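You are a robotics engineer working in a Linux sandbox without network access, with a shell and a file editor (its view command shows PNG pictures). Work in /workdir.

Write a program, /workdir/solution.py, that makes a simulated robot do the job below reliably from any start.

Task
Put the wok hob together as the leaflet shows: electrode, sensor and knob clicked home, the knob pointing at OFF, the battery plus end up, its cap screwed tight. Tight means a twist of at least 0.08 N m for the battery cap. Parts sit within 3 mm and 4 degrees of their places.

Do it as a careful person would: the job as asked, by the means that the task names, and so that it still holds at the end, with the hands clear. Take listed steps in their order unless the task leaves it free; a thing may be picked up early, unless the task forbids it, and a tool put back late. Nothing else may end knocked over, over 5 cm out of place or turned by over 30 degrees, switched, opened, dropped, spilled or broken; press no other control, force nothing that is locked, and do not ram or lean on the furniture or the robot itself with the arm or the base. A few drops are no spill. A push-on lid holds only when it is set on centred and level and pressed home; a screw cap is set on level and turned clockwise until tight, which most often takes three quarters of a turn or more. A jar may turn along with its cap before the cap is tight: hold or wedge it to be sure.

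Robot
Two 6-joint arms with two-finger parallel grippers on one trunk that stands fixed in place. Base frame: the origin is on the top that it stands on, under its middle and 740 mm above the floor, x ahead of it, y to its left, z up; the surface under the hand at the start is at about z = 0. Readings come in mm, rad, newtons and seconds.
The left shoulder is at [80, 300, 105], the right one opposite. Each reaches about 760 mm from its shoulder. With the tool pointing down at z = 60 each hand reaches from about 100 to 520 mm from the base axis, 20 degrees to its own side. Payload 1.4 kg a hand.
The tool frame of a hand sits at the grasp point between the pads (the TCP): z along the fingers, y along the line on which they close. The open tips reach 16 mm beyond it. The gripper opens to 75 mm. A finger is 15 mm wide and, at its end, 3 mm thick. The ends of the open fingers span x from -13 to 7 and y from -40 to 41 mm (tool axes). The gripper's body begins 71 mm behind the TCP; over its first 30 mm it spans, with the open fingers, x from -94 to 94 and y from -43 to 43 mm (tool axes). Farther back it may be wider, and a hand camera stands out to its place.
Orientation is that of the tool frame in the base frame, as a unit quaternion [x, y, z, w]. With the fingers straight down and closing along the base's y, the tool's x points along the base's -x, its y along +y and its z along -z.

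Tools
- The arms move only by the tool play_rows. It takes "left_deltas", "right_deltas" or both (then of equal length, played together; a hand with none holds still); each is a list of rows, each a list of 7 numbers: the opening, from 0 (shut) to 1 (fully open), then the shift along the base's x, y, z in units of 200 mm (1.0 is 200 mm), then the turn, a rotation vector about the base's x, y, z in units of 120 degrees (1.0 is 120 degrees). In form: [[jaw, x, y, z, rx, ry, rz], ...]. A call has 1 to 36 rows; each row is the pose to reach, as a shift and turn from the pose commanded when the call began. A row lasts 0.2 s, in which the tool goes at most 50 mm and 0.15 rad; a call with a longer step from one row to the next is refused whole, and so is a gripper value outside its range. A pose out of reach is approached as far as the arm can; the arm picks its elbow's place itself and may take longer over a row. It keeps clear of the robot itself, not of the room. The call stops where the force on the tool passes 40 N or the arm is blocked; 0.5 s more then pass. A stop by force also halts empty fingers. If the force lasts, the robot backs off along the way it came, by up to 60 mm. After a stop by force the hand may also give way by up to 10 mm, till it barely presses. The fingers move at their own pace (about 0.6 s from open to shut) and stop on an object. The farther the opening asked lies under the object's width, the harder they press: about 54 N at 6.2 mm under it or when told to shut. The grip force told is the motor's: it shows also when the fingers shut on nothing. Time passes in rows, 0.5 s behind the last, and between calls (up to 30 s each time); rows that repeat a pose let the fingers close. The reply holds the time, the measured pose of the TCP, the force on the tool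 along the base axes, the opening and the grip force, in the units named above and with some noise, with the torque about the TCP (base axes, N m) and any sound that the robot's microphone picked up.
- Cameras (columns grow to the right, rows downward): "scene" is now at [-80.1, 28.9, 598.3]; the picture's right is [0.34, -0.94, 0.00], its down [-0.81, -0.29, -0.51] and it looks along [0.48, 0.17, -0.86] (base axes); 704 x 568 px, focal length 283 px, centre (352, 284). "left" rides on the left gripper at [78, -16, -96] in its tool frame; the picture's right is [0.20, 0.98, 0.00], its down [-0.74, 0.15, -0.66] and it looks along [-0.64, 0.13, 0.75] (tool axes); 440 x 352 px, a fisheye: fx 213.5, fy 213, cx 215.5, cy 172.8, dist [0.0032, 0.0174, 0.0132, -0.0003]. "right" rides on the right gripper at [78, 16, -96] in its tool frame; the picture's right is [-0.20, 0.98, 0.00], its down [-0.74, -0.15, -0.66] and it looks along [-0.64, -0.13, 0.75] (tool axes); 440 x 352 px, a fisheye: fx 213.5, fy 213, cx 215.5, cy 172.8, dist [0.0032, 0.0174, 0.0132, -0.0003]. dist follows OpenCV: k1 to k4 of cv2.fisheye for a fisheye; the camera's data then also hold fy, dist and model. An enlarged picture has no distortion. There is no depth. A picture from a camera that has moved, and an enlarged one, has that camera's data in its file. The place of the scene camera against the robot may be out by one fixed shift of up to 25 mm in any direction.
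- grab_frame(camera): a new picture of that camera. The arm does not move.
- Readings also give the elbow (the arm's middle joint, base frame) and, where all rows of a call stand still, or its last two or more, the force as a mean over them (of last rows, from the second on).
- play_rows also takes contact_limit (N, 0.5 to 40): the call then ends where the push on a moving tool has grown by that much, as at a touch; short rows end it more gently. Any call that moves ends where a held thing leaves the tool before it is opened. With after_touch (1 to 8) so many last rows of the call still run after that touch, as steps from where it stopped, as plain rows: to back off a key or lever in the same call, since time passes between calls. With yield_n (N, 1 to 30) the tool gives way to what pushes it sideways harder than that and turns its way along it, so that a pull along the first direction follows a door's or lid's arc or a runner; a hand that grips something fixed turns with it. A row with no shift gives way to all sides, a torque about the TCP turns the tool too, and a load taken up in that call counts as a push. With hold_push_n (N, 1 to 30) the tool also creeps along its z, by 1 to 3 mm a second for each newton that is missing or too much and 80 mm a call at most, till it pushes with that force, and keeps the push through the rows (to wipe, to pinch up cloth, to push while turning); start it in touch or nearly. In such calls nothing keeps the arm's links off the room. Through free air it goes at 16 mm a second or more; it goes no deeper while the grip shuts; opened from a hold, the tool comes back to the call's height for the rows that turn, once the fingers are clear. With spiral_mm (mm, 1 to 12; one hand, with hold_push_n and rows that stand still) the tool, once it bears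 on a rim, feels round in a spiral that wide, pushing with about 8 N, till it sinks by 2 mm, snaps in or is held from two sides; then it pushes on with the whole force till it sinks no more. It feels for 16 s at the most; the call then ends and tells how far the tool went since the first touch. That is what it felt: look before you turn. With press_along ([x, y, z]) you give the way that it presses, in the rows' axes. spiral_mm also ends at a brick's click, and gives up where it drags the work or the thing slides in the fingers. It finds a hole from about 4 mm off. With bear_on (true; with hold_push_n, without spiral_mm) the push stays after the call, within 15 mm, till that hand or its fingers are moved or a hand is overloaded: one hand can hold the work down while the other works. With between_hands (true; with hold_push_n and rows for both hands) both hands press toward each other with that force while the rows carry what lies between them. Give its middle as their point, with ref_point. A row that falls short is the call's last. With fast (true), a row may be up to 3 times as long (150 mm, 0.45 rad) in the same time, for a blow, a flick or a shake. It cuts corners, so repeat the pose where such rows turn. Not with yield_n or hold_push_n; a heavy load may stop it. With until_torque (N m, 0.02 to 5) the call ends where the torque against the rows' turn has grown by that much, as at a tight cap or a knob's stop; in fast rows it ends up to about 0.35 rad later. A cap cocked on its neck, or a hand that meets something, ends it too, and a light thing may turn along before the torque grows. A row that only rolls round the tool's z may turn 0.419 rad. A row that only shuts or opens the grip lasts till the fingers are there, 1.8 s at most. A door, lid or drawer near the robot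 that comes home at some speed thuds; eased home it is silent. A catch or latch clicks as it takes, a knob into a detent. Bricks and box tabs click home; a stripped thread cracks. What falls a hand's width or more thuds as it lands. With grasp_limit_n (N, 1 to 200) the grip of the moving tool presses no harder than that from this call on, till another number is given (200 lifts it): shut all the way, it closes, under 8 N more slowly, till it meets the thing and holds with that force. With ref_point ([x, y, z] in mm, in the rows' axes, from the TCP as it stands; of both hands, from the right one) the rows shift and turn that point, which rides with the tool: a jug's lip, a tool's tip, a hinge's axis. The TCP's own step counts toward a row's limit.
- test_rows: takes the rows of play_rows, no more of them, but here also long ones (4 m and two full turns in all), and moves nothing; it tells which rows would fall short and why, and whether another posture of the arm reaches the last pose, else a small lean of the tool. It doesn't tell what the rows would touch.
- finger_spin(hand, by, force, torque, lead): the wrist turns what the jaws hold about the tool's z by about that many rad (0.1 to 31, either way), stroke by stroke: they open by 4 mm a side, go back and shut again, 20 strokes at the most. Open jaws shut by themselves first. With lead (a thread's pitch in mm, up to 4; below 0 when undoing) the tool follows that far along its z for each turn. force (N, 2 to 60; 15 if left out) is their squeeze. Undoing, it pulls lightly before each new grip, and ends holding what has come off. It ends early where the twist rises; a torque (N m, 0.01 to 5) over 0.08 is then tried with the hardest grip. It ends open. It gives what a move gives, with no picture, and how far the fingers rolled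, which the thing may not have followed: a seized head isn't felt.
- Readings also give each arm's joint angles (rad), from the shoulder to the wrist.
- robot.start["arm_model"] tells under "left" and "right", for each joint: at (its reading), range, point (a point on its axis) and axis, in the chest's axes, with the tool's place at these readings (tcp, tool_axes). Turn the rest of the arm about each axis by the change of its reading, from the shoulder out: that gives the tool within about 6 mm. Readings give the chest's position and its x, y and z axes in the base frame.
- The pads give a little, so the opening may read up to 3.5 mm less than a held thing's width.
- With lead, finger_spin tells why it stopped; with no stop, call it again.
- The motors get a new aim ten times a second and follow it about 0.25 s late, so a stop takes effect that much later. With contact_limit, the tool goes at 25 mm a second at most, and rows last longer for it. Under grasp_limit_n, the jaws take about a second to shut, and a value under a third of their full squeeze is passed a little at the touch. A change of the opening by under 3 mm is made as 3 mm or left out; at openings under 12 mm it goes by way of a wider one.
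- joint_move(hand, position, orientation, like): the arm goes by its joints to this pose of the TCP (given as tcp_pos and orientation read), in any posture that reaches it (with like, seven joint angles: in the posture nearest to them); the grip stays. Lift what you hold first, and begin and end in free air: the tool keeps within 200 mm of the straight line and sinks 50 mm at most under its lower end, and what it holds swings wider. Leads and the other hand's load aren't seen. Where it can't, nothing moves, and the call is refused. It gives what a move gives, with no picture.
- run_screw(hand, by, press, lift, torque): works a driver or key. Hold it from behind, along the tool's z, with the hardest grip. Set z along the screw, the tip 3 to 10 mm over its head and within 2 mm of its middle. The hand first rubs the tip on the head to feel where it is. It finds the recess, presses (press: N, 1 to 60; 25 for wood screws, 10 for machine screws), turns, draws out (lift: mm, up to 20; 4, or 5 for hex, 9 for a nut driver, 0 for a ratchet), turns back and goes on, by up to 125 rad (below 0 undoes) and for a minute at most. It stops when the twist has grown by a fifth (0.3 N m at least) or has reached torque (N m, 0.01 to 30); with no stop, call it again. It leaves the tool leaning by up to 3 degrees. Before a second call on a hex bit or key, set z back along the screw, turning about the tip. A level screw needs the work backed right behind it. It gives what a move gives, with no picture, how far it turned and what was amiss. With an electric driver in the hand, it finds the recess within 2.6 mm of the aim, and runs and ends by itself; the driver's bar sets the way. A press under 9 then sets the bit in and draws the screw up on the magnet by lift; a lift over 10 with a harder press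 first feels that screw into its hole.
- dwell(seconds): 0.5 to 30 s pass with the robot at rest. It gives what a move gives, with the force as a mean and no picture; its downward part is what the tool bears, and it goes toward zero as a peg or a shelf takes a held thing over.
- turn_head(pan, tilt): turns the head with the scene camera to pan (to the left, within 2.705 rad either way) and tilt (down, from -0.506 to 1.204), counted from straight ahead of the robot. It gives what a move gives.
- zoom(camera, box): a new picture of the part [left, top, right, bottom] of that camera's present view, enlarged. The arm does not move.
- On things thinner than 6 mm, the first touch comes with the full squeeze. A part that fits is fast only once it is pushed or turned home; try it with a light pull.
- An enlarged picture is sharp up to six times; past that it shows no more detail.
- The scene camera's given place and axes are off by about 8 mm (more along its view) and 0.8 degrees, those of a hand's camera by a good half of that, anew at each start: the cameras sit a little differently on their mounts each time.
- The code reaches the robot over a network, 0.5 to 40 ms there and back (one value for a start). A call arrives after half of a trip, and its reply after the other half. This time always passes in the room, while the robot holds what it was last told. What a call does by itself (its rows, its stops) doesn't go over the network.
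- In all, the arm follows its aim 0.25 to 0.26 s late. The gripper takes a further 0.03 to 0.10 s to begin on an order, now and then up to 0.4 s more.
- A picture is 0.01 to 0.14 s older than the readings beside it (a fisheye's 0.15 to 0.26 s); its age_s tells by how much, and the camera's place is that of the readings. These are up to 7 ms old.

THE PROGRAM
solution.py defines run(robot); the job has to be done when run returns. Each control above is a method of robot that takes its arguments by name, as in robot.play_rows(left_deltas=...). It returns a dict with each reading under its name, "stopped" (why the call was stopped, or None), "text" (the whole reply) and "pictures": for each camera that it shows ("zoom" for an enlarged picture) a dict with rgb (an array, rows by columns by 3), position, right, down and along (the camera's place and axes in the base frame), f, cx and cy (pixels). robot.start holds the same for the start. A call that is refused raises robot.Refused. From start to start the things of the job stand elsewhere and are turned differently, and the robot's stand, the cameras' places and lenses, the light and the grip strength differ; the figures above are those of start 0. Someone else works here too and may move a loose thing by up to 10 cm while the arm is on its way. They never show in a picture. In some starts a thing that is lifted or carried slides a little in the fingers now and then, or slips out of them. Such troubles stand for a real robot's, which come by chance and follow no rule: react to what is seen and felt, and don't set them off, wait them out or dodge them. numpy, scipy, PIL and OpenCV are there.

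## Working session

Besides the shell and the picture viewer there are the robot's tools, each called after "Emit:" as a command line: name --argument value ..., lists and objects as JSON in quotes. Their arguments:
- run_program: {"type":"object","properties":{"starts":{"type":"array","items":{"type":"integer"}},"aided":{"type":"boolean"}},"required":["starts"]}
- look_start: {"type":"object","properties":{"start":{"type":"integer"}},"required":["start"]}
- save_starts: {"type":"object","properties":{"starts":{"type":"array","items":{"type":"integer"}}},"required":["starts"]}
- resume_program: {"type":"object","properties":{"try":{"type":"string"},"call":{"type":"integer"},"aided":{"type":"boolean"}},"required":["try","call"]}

Start 0 reads:
time: 0.0
left_tcp_pos: [392.3, 296.5, 118.0]
left_orientation: [-0.001, 1.0, -0.002, -0.015]
left_force: [-0.4, -0.2, 0.4]
left_ft_torque: [0.0, 0.05, -0.02]
left_opening: 75.0
left_grasp_force: 0.0
left_joint angles: [0.007, 0.436, 0.0, 1.325, 1.408, 1.567, 0.007]
left_elbow: [192.0, 299.1, 344.0]
right_tcp_pos: [396.2, -296.6, 122.2]
right_orientation: [0.0, 1.0, 0.003, -0.013]
right_force: [-0.4, 0.3, -0.1]
right_ft_torque: [0.01, -0.01, -0.01]
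right_opening: 75.0
right_grasp_force: 0.1
right_joint angles: [0.007, 0.45, 0.0, 1.286, 1.431, 1.566, 0.007]
right_elbow: [195.1, -299.0, 343.0]
chest position: [0.0, -0.0, 104.9]
chest axes: [[1.0, 0.0, 0.0], [0.0, 1.0, 0.0], [0.0, 0.0, 1.0]]
head pan, tilt: [0.347, 1.04]
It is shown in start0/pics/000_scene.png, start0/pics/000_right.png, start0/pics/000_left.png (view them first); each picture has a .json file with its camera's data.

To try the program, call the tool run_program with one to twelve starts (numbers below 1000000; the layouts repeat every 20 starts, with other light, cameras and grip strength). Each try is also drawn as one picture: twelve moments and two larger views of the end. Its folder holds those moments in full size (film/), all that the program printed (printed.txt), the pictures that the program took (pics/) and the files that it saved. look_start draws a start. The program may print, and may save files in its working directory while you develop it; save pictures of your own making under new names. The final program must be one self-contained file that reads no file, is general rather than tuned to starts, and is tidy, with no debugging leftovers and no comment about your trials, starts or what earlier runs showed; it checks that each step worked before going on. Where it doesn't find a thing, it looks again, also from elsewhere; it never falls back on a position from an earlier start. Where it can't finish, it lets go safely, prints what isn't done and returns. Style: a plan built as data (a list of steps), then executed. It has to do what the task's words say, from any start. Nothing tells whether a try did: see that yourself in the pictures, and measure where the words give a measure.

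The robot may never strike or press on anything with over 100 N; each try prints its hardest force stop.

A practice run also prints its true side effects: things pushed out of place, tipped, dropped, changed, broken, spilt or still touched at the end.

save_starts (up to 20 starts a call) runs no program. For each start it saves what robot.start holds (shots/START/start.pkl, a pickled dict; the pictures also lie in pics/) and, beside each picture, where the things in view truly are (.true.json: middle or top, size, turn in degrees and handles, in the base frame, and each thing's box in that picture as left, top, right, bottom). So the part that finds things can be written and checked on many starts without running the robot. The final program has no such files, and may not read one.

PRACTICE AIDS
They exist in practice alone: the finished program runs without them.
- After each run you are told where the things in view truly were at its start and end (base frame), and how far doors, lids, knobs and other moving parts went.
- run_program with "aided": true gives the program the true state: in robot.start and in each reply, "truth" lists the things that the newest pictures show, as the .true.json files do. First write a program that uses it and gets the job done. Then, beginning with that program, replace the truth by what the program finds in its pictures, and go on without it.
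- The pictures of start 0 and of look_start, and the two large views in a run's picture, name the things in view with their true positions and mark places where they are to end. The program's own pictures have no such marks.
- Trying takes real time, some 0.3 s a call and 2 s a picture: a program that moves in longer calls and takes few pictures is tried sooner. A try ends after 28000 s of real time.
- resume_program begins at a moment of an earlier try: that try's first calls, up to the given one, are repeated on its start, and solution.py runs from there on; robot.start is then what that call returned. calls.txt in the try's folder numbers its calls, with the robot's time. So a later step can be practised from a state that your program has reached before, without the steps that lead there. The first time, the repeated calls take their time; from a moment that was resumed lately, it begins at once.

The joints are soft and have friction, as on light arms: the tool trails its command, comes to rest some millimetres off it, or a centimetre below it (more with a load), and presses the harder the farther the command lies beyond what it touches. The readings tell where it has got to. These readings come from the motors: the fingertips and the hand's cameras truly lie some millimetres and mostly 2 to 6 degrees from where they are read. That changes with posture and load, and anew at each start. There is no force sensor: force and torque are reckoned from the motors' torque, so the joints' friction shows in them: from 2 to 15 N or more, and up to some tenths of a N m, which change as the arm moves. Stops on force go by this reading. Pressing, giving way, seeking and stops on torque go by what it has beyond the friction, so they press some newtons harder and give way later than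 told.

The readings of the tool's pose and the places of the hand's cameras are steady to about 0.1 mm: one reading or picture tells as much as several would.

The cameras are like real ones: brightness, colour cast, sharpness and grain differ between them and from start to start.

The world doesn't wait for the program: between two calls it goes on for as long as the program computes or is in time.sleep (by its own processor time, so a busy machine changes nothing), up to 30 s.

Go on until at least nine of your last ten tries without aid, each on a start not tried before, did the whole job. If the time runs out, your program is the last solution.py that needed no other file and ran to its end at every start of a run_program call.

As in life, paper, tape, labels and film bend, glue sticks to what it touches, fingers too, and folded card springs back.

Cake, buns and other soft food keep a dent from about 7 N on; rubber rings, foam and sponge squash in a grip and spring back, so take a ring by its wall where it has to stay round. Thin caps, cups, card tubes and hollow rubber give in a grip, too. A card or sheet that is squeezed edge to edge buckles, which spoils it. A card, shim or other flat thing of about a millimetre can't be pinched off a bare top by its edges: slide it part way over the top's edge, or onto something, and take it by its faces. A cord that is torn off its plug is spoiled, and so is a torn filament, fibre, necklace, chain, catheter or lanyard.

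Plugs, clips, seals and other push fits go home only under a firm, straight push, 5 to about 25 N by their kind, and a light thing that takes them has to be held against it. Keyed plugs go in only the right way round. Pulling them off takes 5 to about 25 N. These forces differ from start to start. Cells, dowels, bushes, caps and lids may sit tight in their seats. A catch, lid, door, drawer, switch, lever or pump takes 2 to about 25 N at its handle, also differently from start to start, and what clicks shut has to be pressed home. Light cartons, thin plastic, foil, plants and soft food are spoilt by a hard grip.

```bash
cd /workdir; ls -laR . | head -50; cat start0/pics/*.json; nproc; free -g; python3 -V
```

```text
.:
total 16
drwxr-xr-x  4 agent agent 4096 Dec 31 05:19 .
drwxr-xr-x 22 root  root  4096 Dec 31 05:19 ..
drwxr-xr-x  2 agent agent 4096 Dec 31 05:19 pics
drwxr-xr-x  3 agent agent 4096 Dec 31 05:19 start0

./pics:
total 8
drwxr-xr-x 2 agent agent 4096 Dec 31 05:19 .
drwxr-xr-x 4 agent agent 4096 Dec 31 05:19 ..

./start0:
total 12
drwxr-xr-x 3 agent agent 4096 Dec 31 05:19 .
drwxr-xr-x 4 agent agent 4096 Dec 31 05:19 ..
drwxr-xr-x 2 agent agent 4096 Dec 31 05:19 pics

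./start0/pics:
total 1088
drwxr-xr-x 2 agent agent   4096 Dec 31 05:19 .
drwxr-xr-x 3 agent agent   4096 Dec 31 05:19 ..
-rw-r--r-- 1 agent agent    271 Jan  1  1970 000_left.json
-rw-r--r-- 1 agent agent 226597 Jan  1  1970 000_left.png
-rw-r--r-- 1 agent agent    272 Jan  1  1970 000_right.json
-rw-r--r-- 1 agent agent 252000 Jan  1  1970 000_right.png
-rw-r--r-- 1 agent agent    194 Jan  1  1970 000_scene.json
-rw-r--r-- 1 agent agent 608290 Jan  1  1970 000_scene.png
{"position": [317.0, 279.8, 216.9], "right": [-0.2031, 0.9792, 0.0012], "down": [0.7576, 0.1563, 0.6337], "along": [0.6204, 0.1296, -0.7736], "f": 213.5, "cx": 215.5, "cy": 172.8, "fy": 213.0, "dist": [0.0032, 0.0174, 0.0132, -0.0003], "model": "fisheye", "age_s": 0.163}{"position": [320.2, -280.5, 221.0], "right": [0.2038, 0.979, -0.0019], "down": [0.7558, -0.1562, 0.6359], "along": [0.6222, -0.131, -0.7718], "f": 213.5, "cx": 215.5, "cy": 172.8, "fy": 213.0, "dist": [0.0032, 0.0174, 0.0132, -0.0003], "model": "fisheye", "age_s": 0.184}{"position": [-80.1, 28.9, 598.3], "right": [0.3406, -0.9402, 0.0], "down": [-0.8112, -0.2939, -0.5055], "along": [0.4753, 0.1722, -0.8628], "f": 282.6, "cx": 352.0, "cy": 284.0, "age_s": 0.022}2
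               total        used        free      shared  buff/cache   available
Mem:               3           0           3           0           0           3
Swap:              0           0           0
Python 3.13.15
```

View /workdir/start0/pics/000_scene.png

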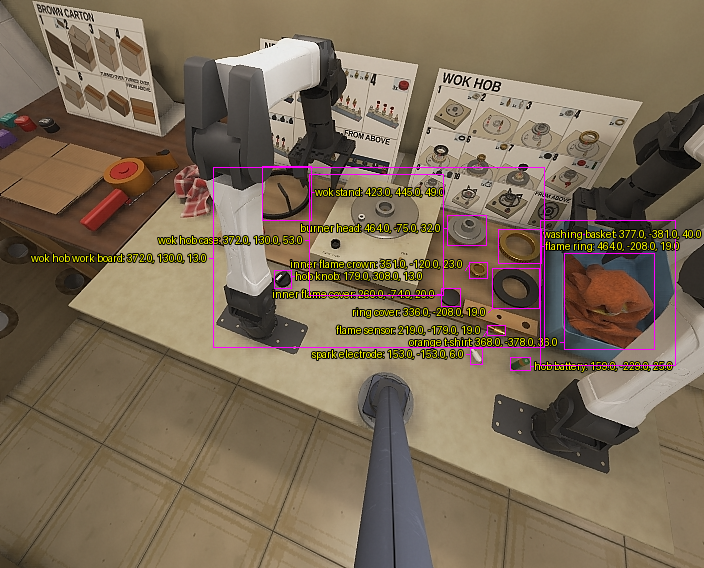

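View /workdir/start0/pics/000_right.png

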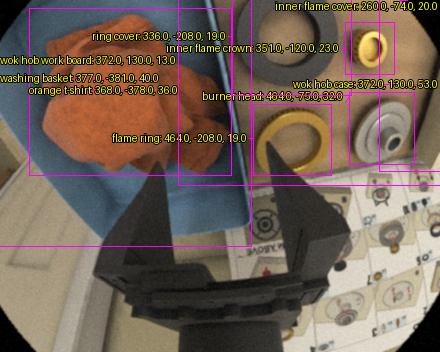

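View /workdir/start0/pics/000_left.png

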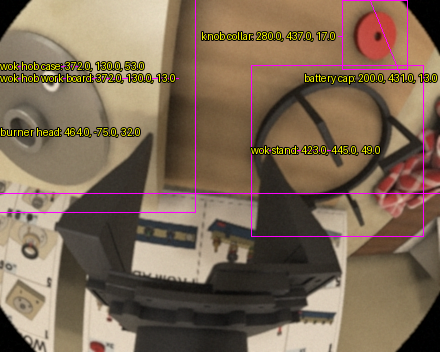

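```bash
cd /workdir; cat > solution.py <<'EOF'
import numpy as np
from PIL import Image
def run(robot):
    s = robot.start
    for k,v in s.items():
        if k!='pictures': print(k, v)
    for i,b in enumerate([[415,60,650,240],[425,85,535,175],[520,95,630,185],[415,140,525,230],[500,150,610,240],[300,160,460,290],[430,200,560,305],[440,285,560,380],[230,160,350,310]]):
        r = robot.zoom(camera='scene', box=b)
        p = r['pictures']['zoom']
        print({k:(v if k!='rgb' else v.shape) for k,v in p.items()})
        print(r['text'][:500])
        Image.fromarray(p['rgb']).save(f'z{i}.png')
EOF
```

```text
(no output)
```

Emit:
run_program --starts '[0]' --aided true

```text
start 0: the program ran to its end; ended at 2 s after 9 calls; force stops 0; side effects: none; picture: runs/001_start0/film.png
truly, at the start (base frame, mm): burner head middle [464.0, -75.0, 32.0], turned -90.0 degrees; flame ring middle [464.0, -208.0, 19.0], turned -90.0 degrees; ring cover middle [336.0, -208.0, 19.0], turned -90.0 degrees; inner flame crown middle [351.0, -120.0, 23.0], turned -73.0 degrees; inner flame cover middle [260.0, -74.0, 20.0], turned 169.0 degrees; wok stand middle [423.0, 445.0, 49.0], turned 96.0 degrees; knob collar middle [280.0, 437.0, 17.0], turned -179.0 degrees; hob battery middle [159.0, -229.0, 25.0], turned -93.0 degrees; spark electrode middle [153.0, -153.0, 6.0], turned 134.0 degrees; flame sensor middle [219.0, -179.0, 19.0], turned -96.0 degrees; hob knob middle [179.0, 308.0, 13.0], turned 77.0 degrees; battery cap middle [200.0, 431.0, 13.0], turned 116.0 degrees; orange t-shirt middle [368.0, -378.0, 36.0], its own corners (two of the hem, then the upper outer ends) [[372.0, -457.0, 5.0], [364.0, -385.0, 5.0], [466.0, -329.0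, 5.0], [291.0, -433.0, 5.0]], the middle of its top edge [391.0, -294.0, 9.0], 21% lying open; washing basket middle [377.0, -381.0, 40.0], turned 0.0 degrees; wok hob case middle [372.0, 130.0, 53.0], turned -90.0 degrees; wok hob work board middle [372.0, 130.0, 13.0], turned -90.0 degrees
truly, at the end (base frame, mm): burner head middle [464.0, -75.0, 32.0], turned -90.0 degrees; flame ring middle [464.0, -208.0, 19.0], turned -90.0 degrees; ring cover middle [336.0, -208.0, 19.0], turned -90.0 degrees; inner flame crown middle [351.0, -120.0, 23.0], turned -73.0 degrees; inner flame cover middle [260.0, -74.0, 20.0], turned 169.0 degrees; wok stand middle [423.0, 445.0, 49.0], turned 96.0 degrees; knob collar middle [280.0, 437.0, 17.0], turned -179.0 degrees; hob battery middle [159.0, -229.0, 25.0], turned -93.0 degrees; spark electrode middle [153.0, -153.0, 6.0], turned 134.0 degrees; flame sensor middle [219.0, -179.0, 19.0], turned -96.0 degrees; hob knob middle [179.0, 308.0, 13.0], turned 77.0 degrees; battery cap middle [200.0, 431.0, 13.0], turned 116.0 degrees; orange t-shirt middle [368.0, -378.0, 36.0], its own corners (two of the hem, then the upper outer ends) [[372.0, -457.0, 5.0], [364.0, -385.0, 5.0], [466.0, -329.0, 5.0], [291.0, -433.0, 5.0]], the middle of its top edge [391.0, -294.0, 9.0], 21% lying open; washing basket middle [377.0, -381.0, 40.0], turned 0.0 degrees; wok hob case middle [372.0, 130.0, 53.0], turned -90.0 degrees; wok hob work board middle [372.0, 130.0, 13.0], turned -90.0 degrees
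': 685.4, 'age_s': 0.038, 'rgb': (568, 704, 3)}
3.00 times; it has an f, cx and cy of its own
{'position': array([-80.1,  28.9, 598.3]), 'right': array([ 0.3406, -0.9402,  0.    ]), 'down': array([-0.8112, -0.2939, -0.5055]), 'along': array([ 0.4753,  0.1722, -0.8628]), 'f': 1783.3, 'cx': -455.8, 'cy': 1255.9, 'age_s': 0.024, 'rgb': (568, 704, 3)}
6.31 times; it has an f, cx and cy of its own
{'position': array([-80.1,  28.9, 598.3]), 'right': array([ 0.3406, -0.9402,  0.    ]), 'down': array([-0.8112, -0.2939, -0.5055]), 'along': array([ 0.4753,  0.1722, -0.8628]), 'f': 1783.3, 'cx': -1055.4, 'cy': 1192.8, 'age_s': 0.02, 'rgb': (568, 704, 3)}
6.31 times; it has an f, cx and cy of its own
{'position': array([-80.1,  28.9, 598.3]), 'right': array([ 0.3406, -0.9402,  0.    ]), 'down': array([-0.8112, -0.2939, -0.5055]), 'along': array([ 0.4753,  0.1722, -0.8628]), 'f': 1783.3, 'cx': -392.7, 'cy': 908.8, 'age_s': 0.046, 'rgb': (568, 704, 3)}
6.31 times; it has an f, cx and cy of its own
{'position': array([-80.1,  28.9, 598.3]), 'right': array([ 0.3406, -0.9402,  0.    ]), 'down': array([-0.8112, -0.2939, -0.5055]), 'along': array([ 0.4753,  0.1722, -0.8628]), 'f': 1783.3, 'cx': -929.2, 'cy': 845.7, 'age_s': 0.031, 'rgb': (568, 704, 3)}
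6.31 times; it has an f, cx and cy of its own
{'position': array([-80.1,  28.9, 598.3]), 'right': array([ 0.3406, -0.9402,  0.    ]), 'down': array([-0.8112, -0.2939, -0.5055]), 'along': array([ 0.4753,  0.1722, -0.8628]), 'f': 1234.6, 'cx': 229.7, 'cy': 541.8, 'age_s': 0.047, 'rgb': (568, 704, 3)}
4.37 times; it has an f, cx and cy of its own
{'position': array([-80.1,  28.9, 598.3]), 'right': array([ 0.3406, -0.9402,  0.    ]), 'down': array([-0.8112, -0.2939, -0.5055]), 'along': array([ 0.4753,  0.1722, -0.8628]), 'f': 1528.6, 'cx': -421.6, 'cy': 454.4, 'age_s': 0.03, 'rgb': (568, 704, 3)}
5.41 times; it has an f, cx and cy of its own
{'position': array([-80.1,  28.9, 598.3]), 'right': array([ 0.3406, -0.9402,  0.    ]), 'down': array([-0.8112, -0.2939, -0.5055]), 'along': array([ 0.4753,  0.1722, -0.8628]), 'f': 1657.7, 'cx': -516.3, 'cy': -0.5, 'age_s': 0.022, 'rgb': (568, 704, 3)}
5.87 times; it has an f, cx and cy of its own
{'position': array([-80.1,  28.9, 598.3]), 'right': array([ 0.3406, -0.9402,  0.    ]), 'down': array([-0.8112, -0.2939, -0.5055]), 'along': array([ 0.4753,  0.1722, -0.8628]), 'f': 1070.0, 'cx': 586.8, 'cy': 469.5, 'age_s': 0.024, 'rgb': (568, 704, 3)}
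3.79 times; it has an f, cx and cy of its own
```

Emit:
save_starts --starts '[0,1,2,3,4,5,6,7,8,9,10,11,12,13,14,15,16,17,18,19]'

```text
shots/0: start.pkl, pics/000_scene.true.json, pics/000_right.true.json, pics/000_left.true.json
shots/1: start.pkl, pics/000_scene.true.json, pics/000_right.true.json, pics/000_left.true.json
shots/2: start.pkl, pics/000_scene.true.json, pics/000_right.true.json, pics/000_left.true.json
shots/3: start.pkl, pics/000_scene.true.json, pics/000_right.true.json, pics/000_left.true.json
shots/4: start.pkl, pics/000_scene.true.json, pics/000_right.true.json, pics/000_left.true.json
shots/5: start.pkl, pics/000_scene.true.json, pics/000_right.true.json, pics/000_left.true.json
shots/6: start.pkl, pics/000_scene.true.json, pics/000_right.true.json, pics/000_left.true.json
shots/7: start.pkl, pics/000_scene.true.json, pics/000_right.true.json, pics/000_left.true.json
shots/8: start.pkl, pics/000_scene.true.json, pics/000_right.true.json, pics/000_left.true.json
shots/9: start.pkl, pics/000_scene.true.json, pics/000_right.true.json, pics/000_left.true.json
shots/10: start.pkl, pics/000_scene.true.json, pics/000_right.true.json, pics/000_left.true.json
shots/11: start.pkl, pics/000_scene.true.json, pics/000_right.true.json, pics/000_left.true.json
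shots/12: start.pkl, pics/000_scene.true.json, pics/000_right.true.json, pics/000_left.true.json
shots/13: start.pkl, pics/000_scene.true.json, pics/000_right.true.json, pics/000_left.true.json
shots/14: start.pkl, pics/000_scene.true.json, pics/000_right.true.json, pics/000_left.true.json
shots/15: start.pkl, pics/000_scene.true.json, pics/000_right.true.json, pics/000_left.true.json
shots/16: start.pkl, pics/000_scene.true.json, pics/000_right.true.json, pics/000_left.true.json
shots/17: start.pkl, pics/000_scene.true.json, pics/000_right.true.json, pics/000_left.true.json
shots/18: start.pkl, pics/000_scene.true.json, pics/000_right.true.json, pics/000_left.true.json
shots/19: start.pkl, pics/000_scene.true.json, pics/000_right.true.json, pics/000_left.true.json
```

```bash
cd /workdir; ls -R runs/001_start0 shots/0; head -c 9000 runs/001_start0/printed.txt; echo; cat shots/0/pics/000_scene.true.json
```

```text
runs/001_start0:
calls.txt
film
film.png
pics
printed.txt
solution.py
z0.png
z1.png
z2.png
z3.png
z4.png
z5.png
z6.png
z7.png
z8.png

runs/001_start0/film:
00_0s.png
01_0s.png
02_0s.png
03_0s.png
04_0s.png
05_0s.png
06_2s.png
07_2s.png
08_2s.png
09_2s.png
10_2s.png
11_2s.png

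runs/001_start0/pics:
000_left.json
000_left.png
000_right.json
000_right.png
000_scene.json
000_scene.png
001_zoom.json
001_zoom.png
002_zoom.json
002_zoom.png
003_zoom.json
003_zoom.png
004_zoom.json
004_zoom.png
005_zoom.json
005_zoom.png
006_zoom.json
006_zoom.png
007_zoom.json
007_zoom.png
008_zoom.json
008_zoom.png
009_zoom.json
009_zoom.png

shots/0:
pics
start.pkl

shots/0/pics:
000_left.json
000_left.png
000_left.true.json
000_right.json
000_right.png
000_right.true.json
000_scene.json
000_scene.png
000_scene.true.json
stopped None
text time: 0.0
left_tcp_pos: [392.3, 296.5, 118.0]
left_orientation: [-0.001, 1.0, -0.002, -0.015]
left_force: [-0.4, -0.2, 0.4]
left_ft_torque: [0.0, 0.05, -0.02]
left_opening: 75.0
left_grasp_force: 0.0
left_joint angles: [0.007, 0.436, 0.0, 1.325, 1.408, 1.567, 0.007]
left_elbow: [192.0, 299.1, 344.0]
right_tcp_pos: [396.2, -296.6, 122.2]
right_orientation: [0.0, 1.0, 0.003, -0.013]
right_force: [-0.4, 0.3, -0.1]
right_ft_torque: [0.01, -0.01, -0.01]
right_opening: 75.0
right_grasp_force: 0.1
right_joint angles: [0.007, 0.45, 0.0, 1.286, 1.431, 1.566, 0.007]
right_elbow: [195.1, -299.0, 343.0]
chest position: [0.0, -0.0, 104.9]
chest axes: [[1.0, 0.0, 0.0], [0.0, 1.0, 0.0], [0.0, 0.0, 1.0]]
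head pan, tilt: [0.347, 1.04]
time 0.0
left_tcp_pos [392.3, 296.5, 118.0]
left_orientation [-0.001, 1.0, -0.002, -0.015]
left_force [-0.4, -0.2, 0.4]
left_ft_torque [0.0, 0.05, -0.02]
left_opening 75.0
left_grasp_force 0.0
left_joint angles [0.007, 0.436, 0.0, 1.325, 1.408, 1.567, 0.007]
left_elbow [192.0, 299.1, 344.0]
right_tcp_pos [396.2, -296.6, 122.2]
right_orientation [0.0, 1.0, 0.003, -0.013]
right_force [-0.4, 0.3, -0.1]
right_ft_torque [0.01, -0.01, -0.01]
right_opening 75.0
right_grasp_force 0.1
right_joint angles [0.007, 0.45, 0.0, 1.286, 1.431, 1.566, 0.007]
right_elbow [195.1, -299.0, 343.0]
chest position [0.0, -0.0, 104.9]
chest axes [[1.0, 0.0, 0.0], [0.0, 1.0, 0.0], [0.0, 0.0, 1.0]]
head pan, tilt [0.347, 1.04]
truth [{'name': 'burner head', 'centre': [464.0, -75.0, 32.0], 'size': [96.0, 96.0, 40.0], 'yaw': -90.0, 'tilt': 0, 'foot_top_z': [12.0, 52.0]}, {'name': 'flame ring', 'centre': [464.0, -208.0, 19.0], 'size': [96.0, 96.0, 14.0], 'yaw': -90.0, 'tilt': 0, 'foot_top_z': [12.0, 26.0]}, {'name': 'ring cover', 'centre': [336.0, -208.0, 19.0], 'size': [100.0, 100.0, 14.0], 'yaw': -90.0, 'tilt': 0, 'foot_top_z': [12.0, 27.0]}, {'name': 'inner flame crown', 'centre': [351.0, -120.0, 23.0], 'size': [38.0, 38.0, 22.0], 'yaw': -73.0, 'tilt': 0, 'foot_top_z': [12.0, 34.0]}, {'name': 'inner flame cover', 'centre': [260.0, -74.0, 20.0], 'size': [42.0, 42.0, 16.0], 'yaw': 169.0, 'tilt': 0, 'foot_top_z': [12.0, 28.0]}, {'name': 'wok stand', 'centre': [423.0, 445.0, 49.0], 'size': [186.0, 186.0, 74.0], 'yaw': 96.0, 'tilt': 0, 'foot_top_z': [12.0, 86.0]}, {'name': 'knob collar', 'centre': [280.0, 437.0, 17.0], 'size': [48.0, 46.0, 9.0], 'yaw': -179.0, 'tilt': 0, 'foot_top_z': [12.0, 21.0]}, {'name': 'hob battery', 'centre': [159.0, -229.0, 25.0], 'size': [14.0, 14.0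, 50.0], 'yaw': -93.0, 'tilt': 0, 'foot_top_z': [0.0, 51.0]}, {'name': 'spark electrode', 'centre': [153.0, -153.0, 6.0], 'size': [12.0, 12.0, 35.0], 'yaw': 134.0, 'tilt': 90, 'foot_top_z': [-1.0, 13.0]}, {'name': 'flame sensor', 'centre': [219.0, -179.0, 19.0], 'size': [13.0, 13.0, 37.0], 'yaw': -96.0, 'tilt': 90, 'foot_top_z': [12.0, 25.0]}, {'name': 'hob knob', 'centre': [179.0, 308.0, 13.0], 'size': [38.0, 38.0, 27.0], 'yaw': 77.0, 'tilt': 0, 'foot_top_z': [0.0, 27.0]}, {'name': 'battery cap', 'centre': [200.0, 431.0, 13.0], 'size': [30.0, 30.0, 25.0], 'yaw': 116.0, 'tilt': 0, 'foot_top_z': [0.0, 25.0]}, {'name': 'orange t-shirt', 'centre': [368.0, -378.0, 36.0], 'corners': [[268.0, -449.0, 8.0], [317.0, -479.0, 8.0], [485.0, -331.0, 12.0], [412.0, -279.0, 6.0]], 'top_z': 115.0, 'own_corners': [[372.0, -457.0, 5.0], [364.0, -385.0, 5.0], [466.0, -329.0, 5.0], [291.0, -433.0, 5.0]], 'lies_open': 0.21, 'neck': [391.0, -294.0, 9.0]}, {'name': 'washing basket', 'centre': [377.0, -381.0, 40.0], 'size': [300.0, 214.0, 80.0], 'yaw': 0.0, 'tilt': 0, 'foot_top_z': [0.0, 80.0]}, {'name': 'wok hob case', 'centre': [372.0, 130.0, 53.0], 'size': [250.0, 276.0, 82.0], 'yaw': -90.0, 'tilt': 0, 'foot_top_z': [12.0, 94.0]}, {'name': 'wok hob work board', 'centre': [372.0, 130.0, 13.0], 'size': [800.0, 310.0, 26.0], 'yaw': -90.0, 'tilt': 0, 'foot_top_z': [0.0, 26.0]}]
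arm_model {'left': {'at': [0.00663, 0.43616, 0.0, 1.3254, 1.409, 1.56678, 0.00768], 'range': [[-2.58309, 3.01942], [-1.53589, 2.05949], [0.0, 0.0], [0.03491, 3.05433], [-1.53589, 1.53589], [0.03491, 3.10669], [-2.05949, 2.05949]], 'point': [[60.0, 300.0, -40.9], [80.0, 299.8, 0.0], [80.0, 299.8, 0.0], [191.5, 299.1, 239.3], [443.4, 297.4, 251.8], [480.8, 297.2, 176.7], [440.3, 297.3, 142.6]], 'axis': [[0.0, 0.0, -1.0], [0.0067, 1.0, 0.0], [0.0, 0.0, 0.0], [0.0067, 1.0, 0.0], [0.0067, 1.0, 0.0], [0.9996, -0.0067, -0.0288], [0.0289, 0.0038, 0.9996]], 'slides': [False, False, False, False, False, False, False], 'tcp': [392.5, 296.8, 12.9], 'tool_axes': [[-0.9996, -0.001, 0.0289], [-0.0011, 1.0, -0.0038], [-0.0289, -0.0038, -0.9996]]}, 'right': {'at': [0.00716, 0.45099, 0.0, 1.28596, 1.43082, 1.56608, 0.0075], 'range': [[-2.58309, 3.01942], [-1.53589, 2.05949], [0.0, 0.0], [0.03491, 3.05433], [-1.53589, 1.53589], [0.03491, 3.10669], [-2.05949, 2.05949]], 'point': [[60.0, -300.0, -40.9], [80.0, -299.8, 0.0], [80.0, -299.8, 0.0], [195.1, -299.0, 237.6], [446.6, -297.2, 256.3], [484.2, -297.0, 181.2], [443.7, -297.1, 147.0]], 'axis': [[0.0, 0.0, 1.0], [-0.0072, 1.0, 0.0], [0.0, 0.0, 0.0], [-0.0072, 1.0, 0.0], [-0.0072, 1.0, 0.0], [-0.9996, -0.0072, 0.0263], [-0.0263, 0.0045, -0.9996]], 'slides': [False, False, False, False, False, False, False], 'tcp': [396.3, -296.5, 17.2], 'tool_axes': [[-0.9997, 0.0002, 0.0263], [0.0004, 1.0, 0.0045], [-0.0263, 0.0045, -0.9996]]}}
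{'position': array([-80.1,  28.9, 598.3]), 'right': array([ 0.3406, -0.9402,  0.    ]), 'down': array([-0.8112, -0.2939, -0.5055]), 'along': array([ 0.4753,  0.1722, -0.8628]), 'f': 846.5, 'cx': -188.7, 'cy': 685.4, 'age_s': 0.038, 'rgb': (568, 704, 3)}
3.00 times; it has an f, cx and cy of its own
{'position': array([-80.1,  28.9, 598.3]), 'right': array([ 0.3406, -0.9402,  0.    ]), 'down': array([-0.8112, -0.2939, -0.5055]), 'along': array([ 0.4753,  0.1722, -0.8628]), 'f': 1783.3, 'cx': -455.8, 'cy': 1255.9, 'age_s': 0.024, 'rgb': (568, 704, 3)}
6.31 times; it has an f, cx and cy of its own
{'position': array([-80.1,  28.9, 598.3]), 'right': array([ 0.3406, -0.9402,  0.    ]), 'down': array([-0.8112, -0.2939, -0.5055]), 'along': array([ 0.4753,  0.1722, -0.8628]), 'f': 1783.3, 'cx': -1055.4, 'cy': 1192.8, 'age_s': 0.02, 'rgb': (568, 704, 3)}
6.31 times; it has an f, cx and cy of its own
{'position': array([-80.1,  28.9, 598.3]), 'right': array([ 0.3406, -0.9402,  0.    ]), 'down': array([-0.8112, -0.2939, -0.5055]), 'along': array([ 0.4753,  0.1722, -0.8628]), 'f': 1783.3, 'cx': -392.7, 'cy': 908.8, 'age_s': 0.046, 'rgb': (568, 704, 3)}
6.31 times; it has an f, cx and cy of its own
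{'position': array([-80.1,  28.9, 598.3]), 'right': array([ 0.3406, -0.9402,  0.    ]), 'down': array([-0.8112, -0.2939, -0.5055]), 'along': array([ 0.4753,  0.1722, -0.8628]), 'f': 1783.3, 'cx': -929.2, 'cy': 845.7, 'age_s': 0.031, 'rgb': (568, 704, 3)}
6.31 times; it has an f, cx and cy of its own
{'position': array([-80.1,  28.9, 598.3]), 'right': array([ 0.3406, -0.9402,  0.    ]), 'down': array([-0.8112, -0.2939, -0.5055]), 'along': array([ 0.4753,  0.1722, -0.8628]), 'f': 1234.6, 'cx': 229.7, 'cy': 541.8, 'age_s': 0.047, 'rgb': (568, 704, 3)}
4.37 times; it has an f, cx and cy of its own
{'position': array([-80.1,  28.9, 598.3]), 'right': array([ 0.3406, -0.9402,  0.    ]), 'down': array([-0.8112, -0.2939, -0.5055]), 'along': array([ 0.4753,  0.1722, -0.8628]), 'f': 1528.6, 'cx': -421.6, 'cy': 454.4, 'age_s': 0.03, 'rgb': (568, 704, 3)}
5.41 times; it has an f, cx and cy of its own
{'position': array([-80.1,  28.9, 598.3]), 'right': array([ 0.3406, -0.9402,  0.    ]), 'down': array([-0.8112, -0.2939, -0.5055]), 'along': array([ 0.4753,  0.1722, -0.8628]), 'f': 1657.7, 'cx': -516.3, 'cy': -0.5, 'age_s': 0.022, 'rgb': (568, 704, 3)}
5.87 times; it has an f, cx and cy of its own
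{'position': array([-80.1,  28.9, 598.3]), 'right': array([ 0.3406, -0.9402,  0.    ]), 'down': array([-0.8112, -0.2939, -0.5055]), 'along': array([ 0.4753,  0.1722, -0.8628]), 'f': 1070.0, 'cx': 586.8, 'cy': 469.5, 'age_s': 0.024, 'rgb': (568, 704, 3)}
3.79 times; it has an f, cx and cy of its own

{"time_s": 0.0, "things": [{"name": "burner head", "centre": [464.0, -75.0, 32.0], "size": [96.0, 96.0, 40.0], "yaw": -90.0, "tilt": 0, "foot_top_z": [12.0, 52.0], "box": [447, 215, 486, 245]}, {"name": "flame ring", "centre": [464.0, -208.0, 19.0], "size": [96.0, 96.0, 14.0], "yaw": -90.0, "tilt": 0, "foot_top_z": [12.0, 26.0], "box": [498, 229, 541, 263]}, {"name": "ring cover", "centre": [336.0, -208.0, 19.0], "size": [100.0, 100.0, 14.0], "yaw": -90.0, "tilt": 0, "foot_top_z": [12.0, 27.0], "box": [492, 268, 539, 308]}, {"name": "inner flame crown", "centre": [351.0, -120.0, 23.0], "size": [38.0, 38.0, 22.0], "yaw": -73.0, "tilt": 0, "foot_top_z": [12.0, 34.0], "box": [469, 262, 487, 278]}, {"name": "inner flame cover", "centre": [260.0, -74.0, 20.0], "size": [42.0, 42.0, 16.0], "yaw": 169.0, "tilt": 0, "foot_top_z": [12.0, 28.0], "box": [441, 288, 460, 306]}, {"name": "wok stand", "centre": [423.0, 445.0, 49.0], "size": [186.0, 186.0, 74.0], "yaw": 96.0, "tilt": 0, "foot_top_z": [12.0, 86.0], "box": [262, 166, 311, 220]}, {"name": "knob collar", "centre": [280.0, 437.0, 17.0], "size": [48.0, 46.0, 9.0], "yaw": -179.0, "tilt": 0, "foot_top_z": [12.0, 21.0]}, {"name": "hob battery", "centre": [159.0, -229.0, 25.0], "size": [14.0, 14.0, 50.0], "yaw": -93.0, "tilt": 0, "foot_top_z": [0.0, 51.0], "box": [510, 357, 530, 370]}, {"name": "spark electrode", "centre": [153.0, -153.0, 6.0], "size": [12.0, 12.0, 35.0], "yaw": 134.0, "tilt": 90, "foot_top_z": [-1.0, 13.0], "box": [470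, 348, 482, 364]}, {"name": "flame sensor", "centre": [219.0, -179.0, 19.0], "size": [13.0, 13.0, 37.0], "yaw": -96.0, "tilt": 90, "foot_top_z": [12.0, 25.0], "box": [487, 325, 505, 335]}, {"name": "hob knob", "centre": [179.0, 308.0, 13.0], "size": [38.0, 38.0, 27.0], "yaw": 77.0, "tilt": 0, "foot_top_z": [0.0, 27.0], "box": [274, 270, 291, 288]}, {"name": "battery cap", "centre": [200.0, 431.0, 13.0], "size": [30.0, 30.0, 25.0], "yaw": 116.0, "tilt": 0, "foot_top_z": [0.0, 25.0]}, {"name": "orange t-shirt", "centre": [368.0, -378.0, 36.0], "corners": [[268.0, -449.0, 8.0], [317.0, -479.0, 8.0], [485.0, -331.0, 12.0], [412.0, -279.0, 6.0]], "top_z": 115.0, "own_corners": [[372.0, -457.0, 5.0], [364.0, -385.0, 5.0], [466.0, -329.0, 5.0], [291.0, -433.0, 5.0]], "lies_open": 0.21, "neck": [391.0, -294.0, 9.0], "box": [564, 253, 654, 349]}, {"name": "washing basket", "centre": [377.0, -381.0, 40.0], "size": [300.0, 214.0, 80.0], "yaw": 0.0, "tilt": 0, "foot_top_z": [0.0, 80.0], "box": [540, 220, 675, 365]}, {"name": "wok hob case", "centre": [372.0, 130.0, 53.0], "size": [250.0, 276.0, 82.0], "yaw": -90.0, "tilt": 0, "foot_top_z": [12.0, 94.0], "box": [309, 174, 443, 295]}, {"name": "wok hob work board", "centre": [372.0, 130.0, 13.0], "size": [800.0, 310.0, 26.0], "yaw": -90.0, "tilt": 0, "foot_top_z": [0.0, 26.0], "box": [213, 167, 544, 347]}]}
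```

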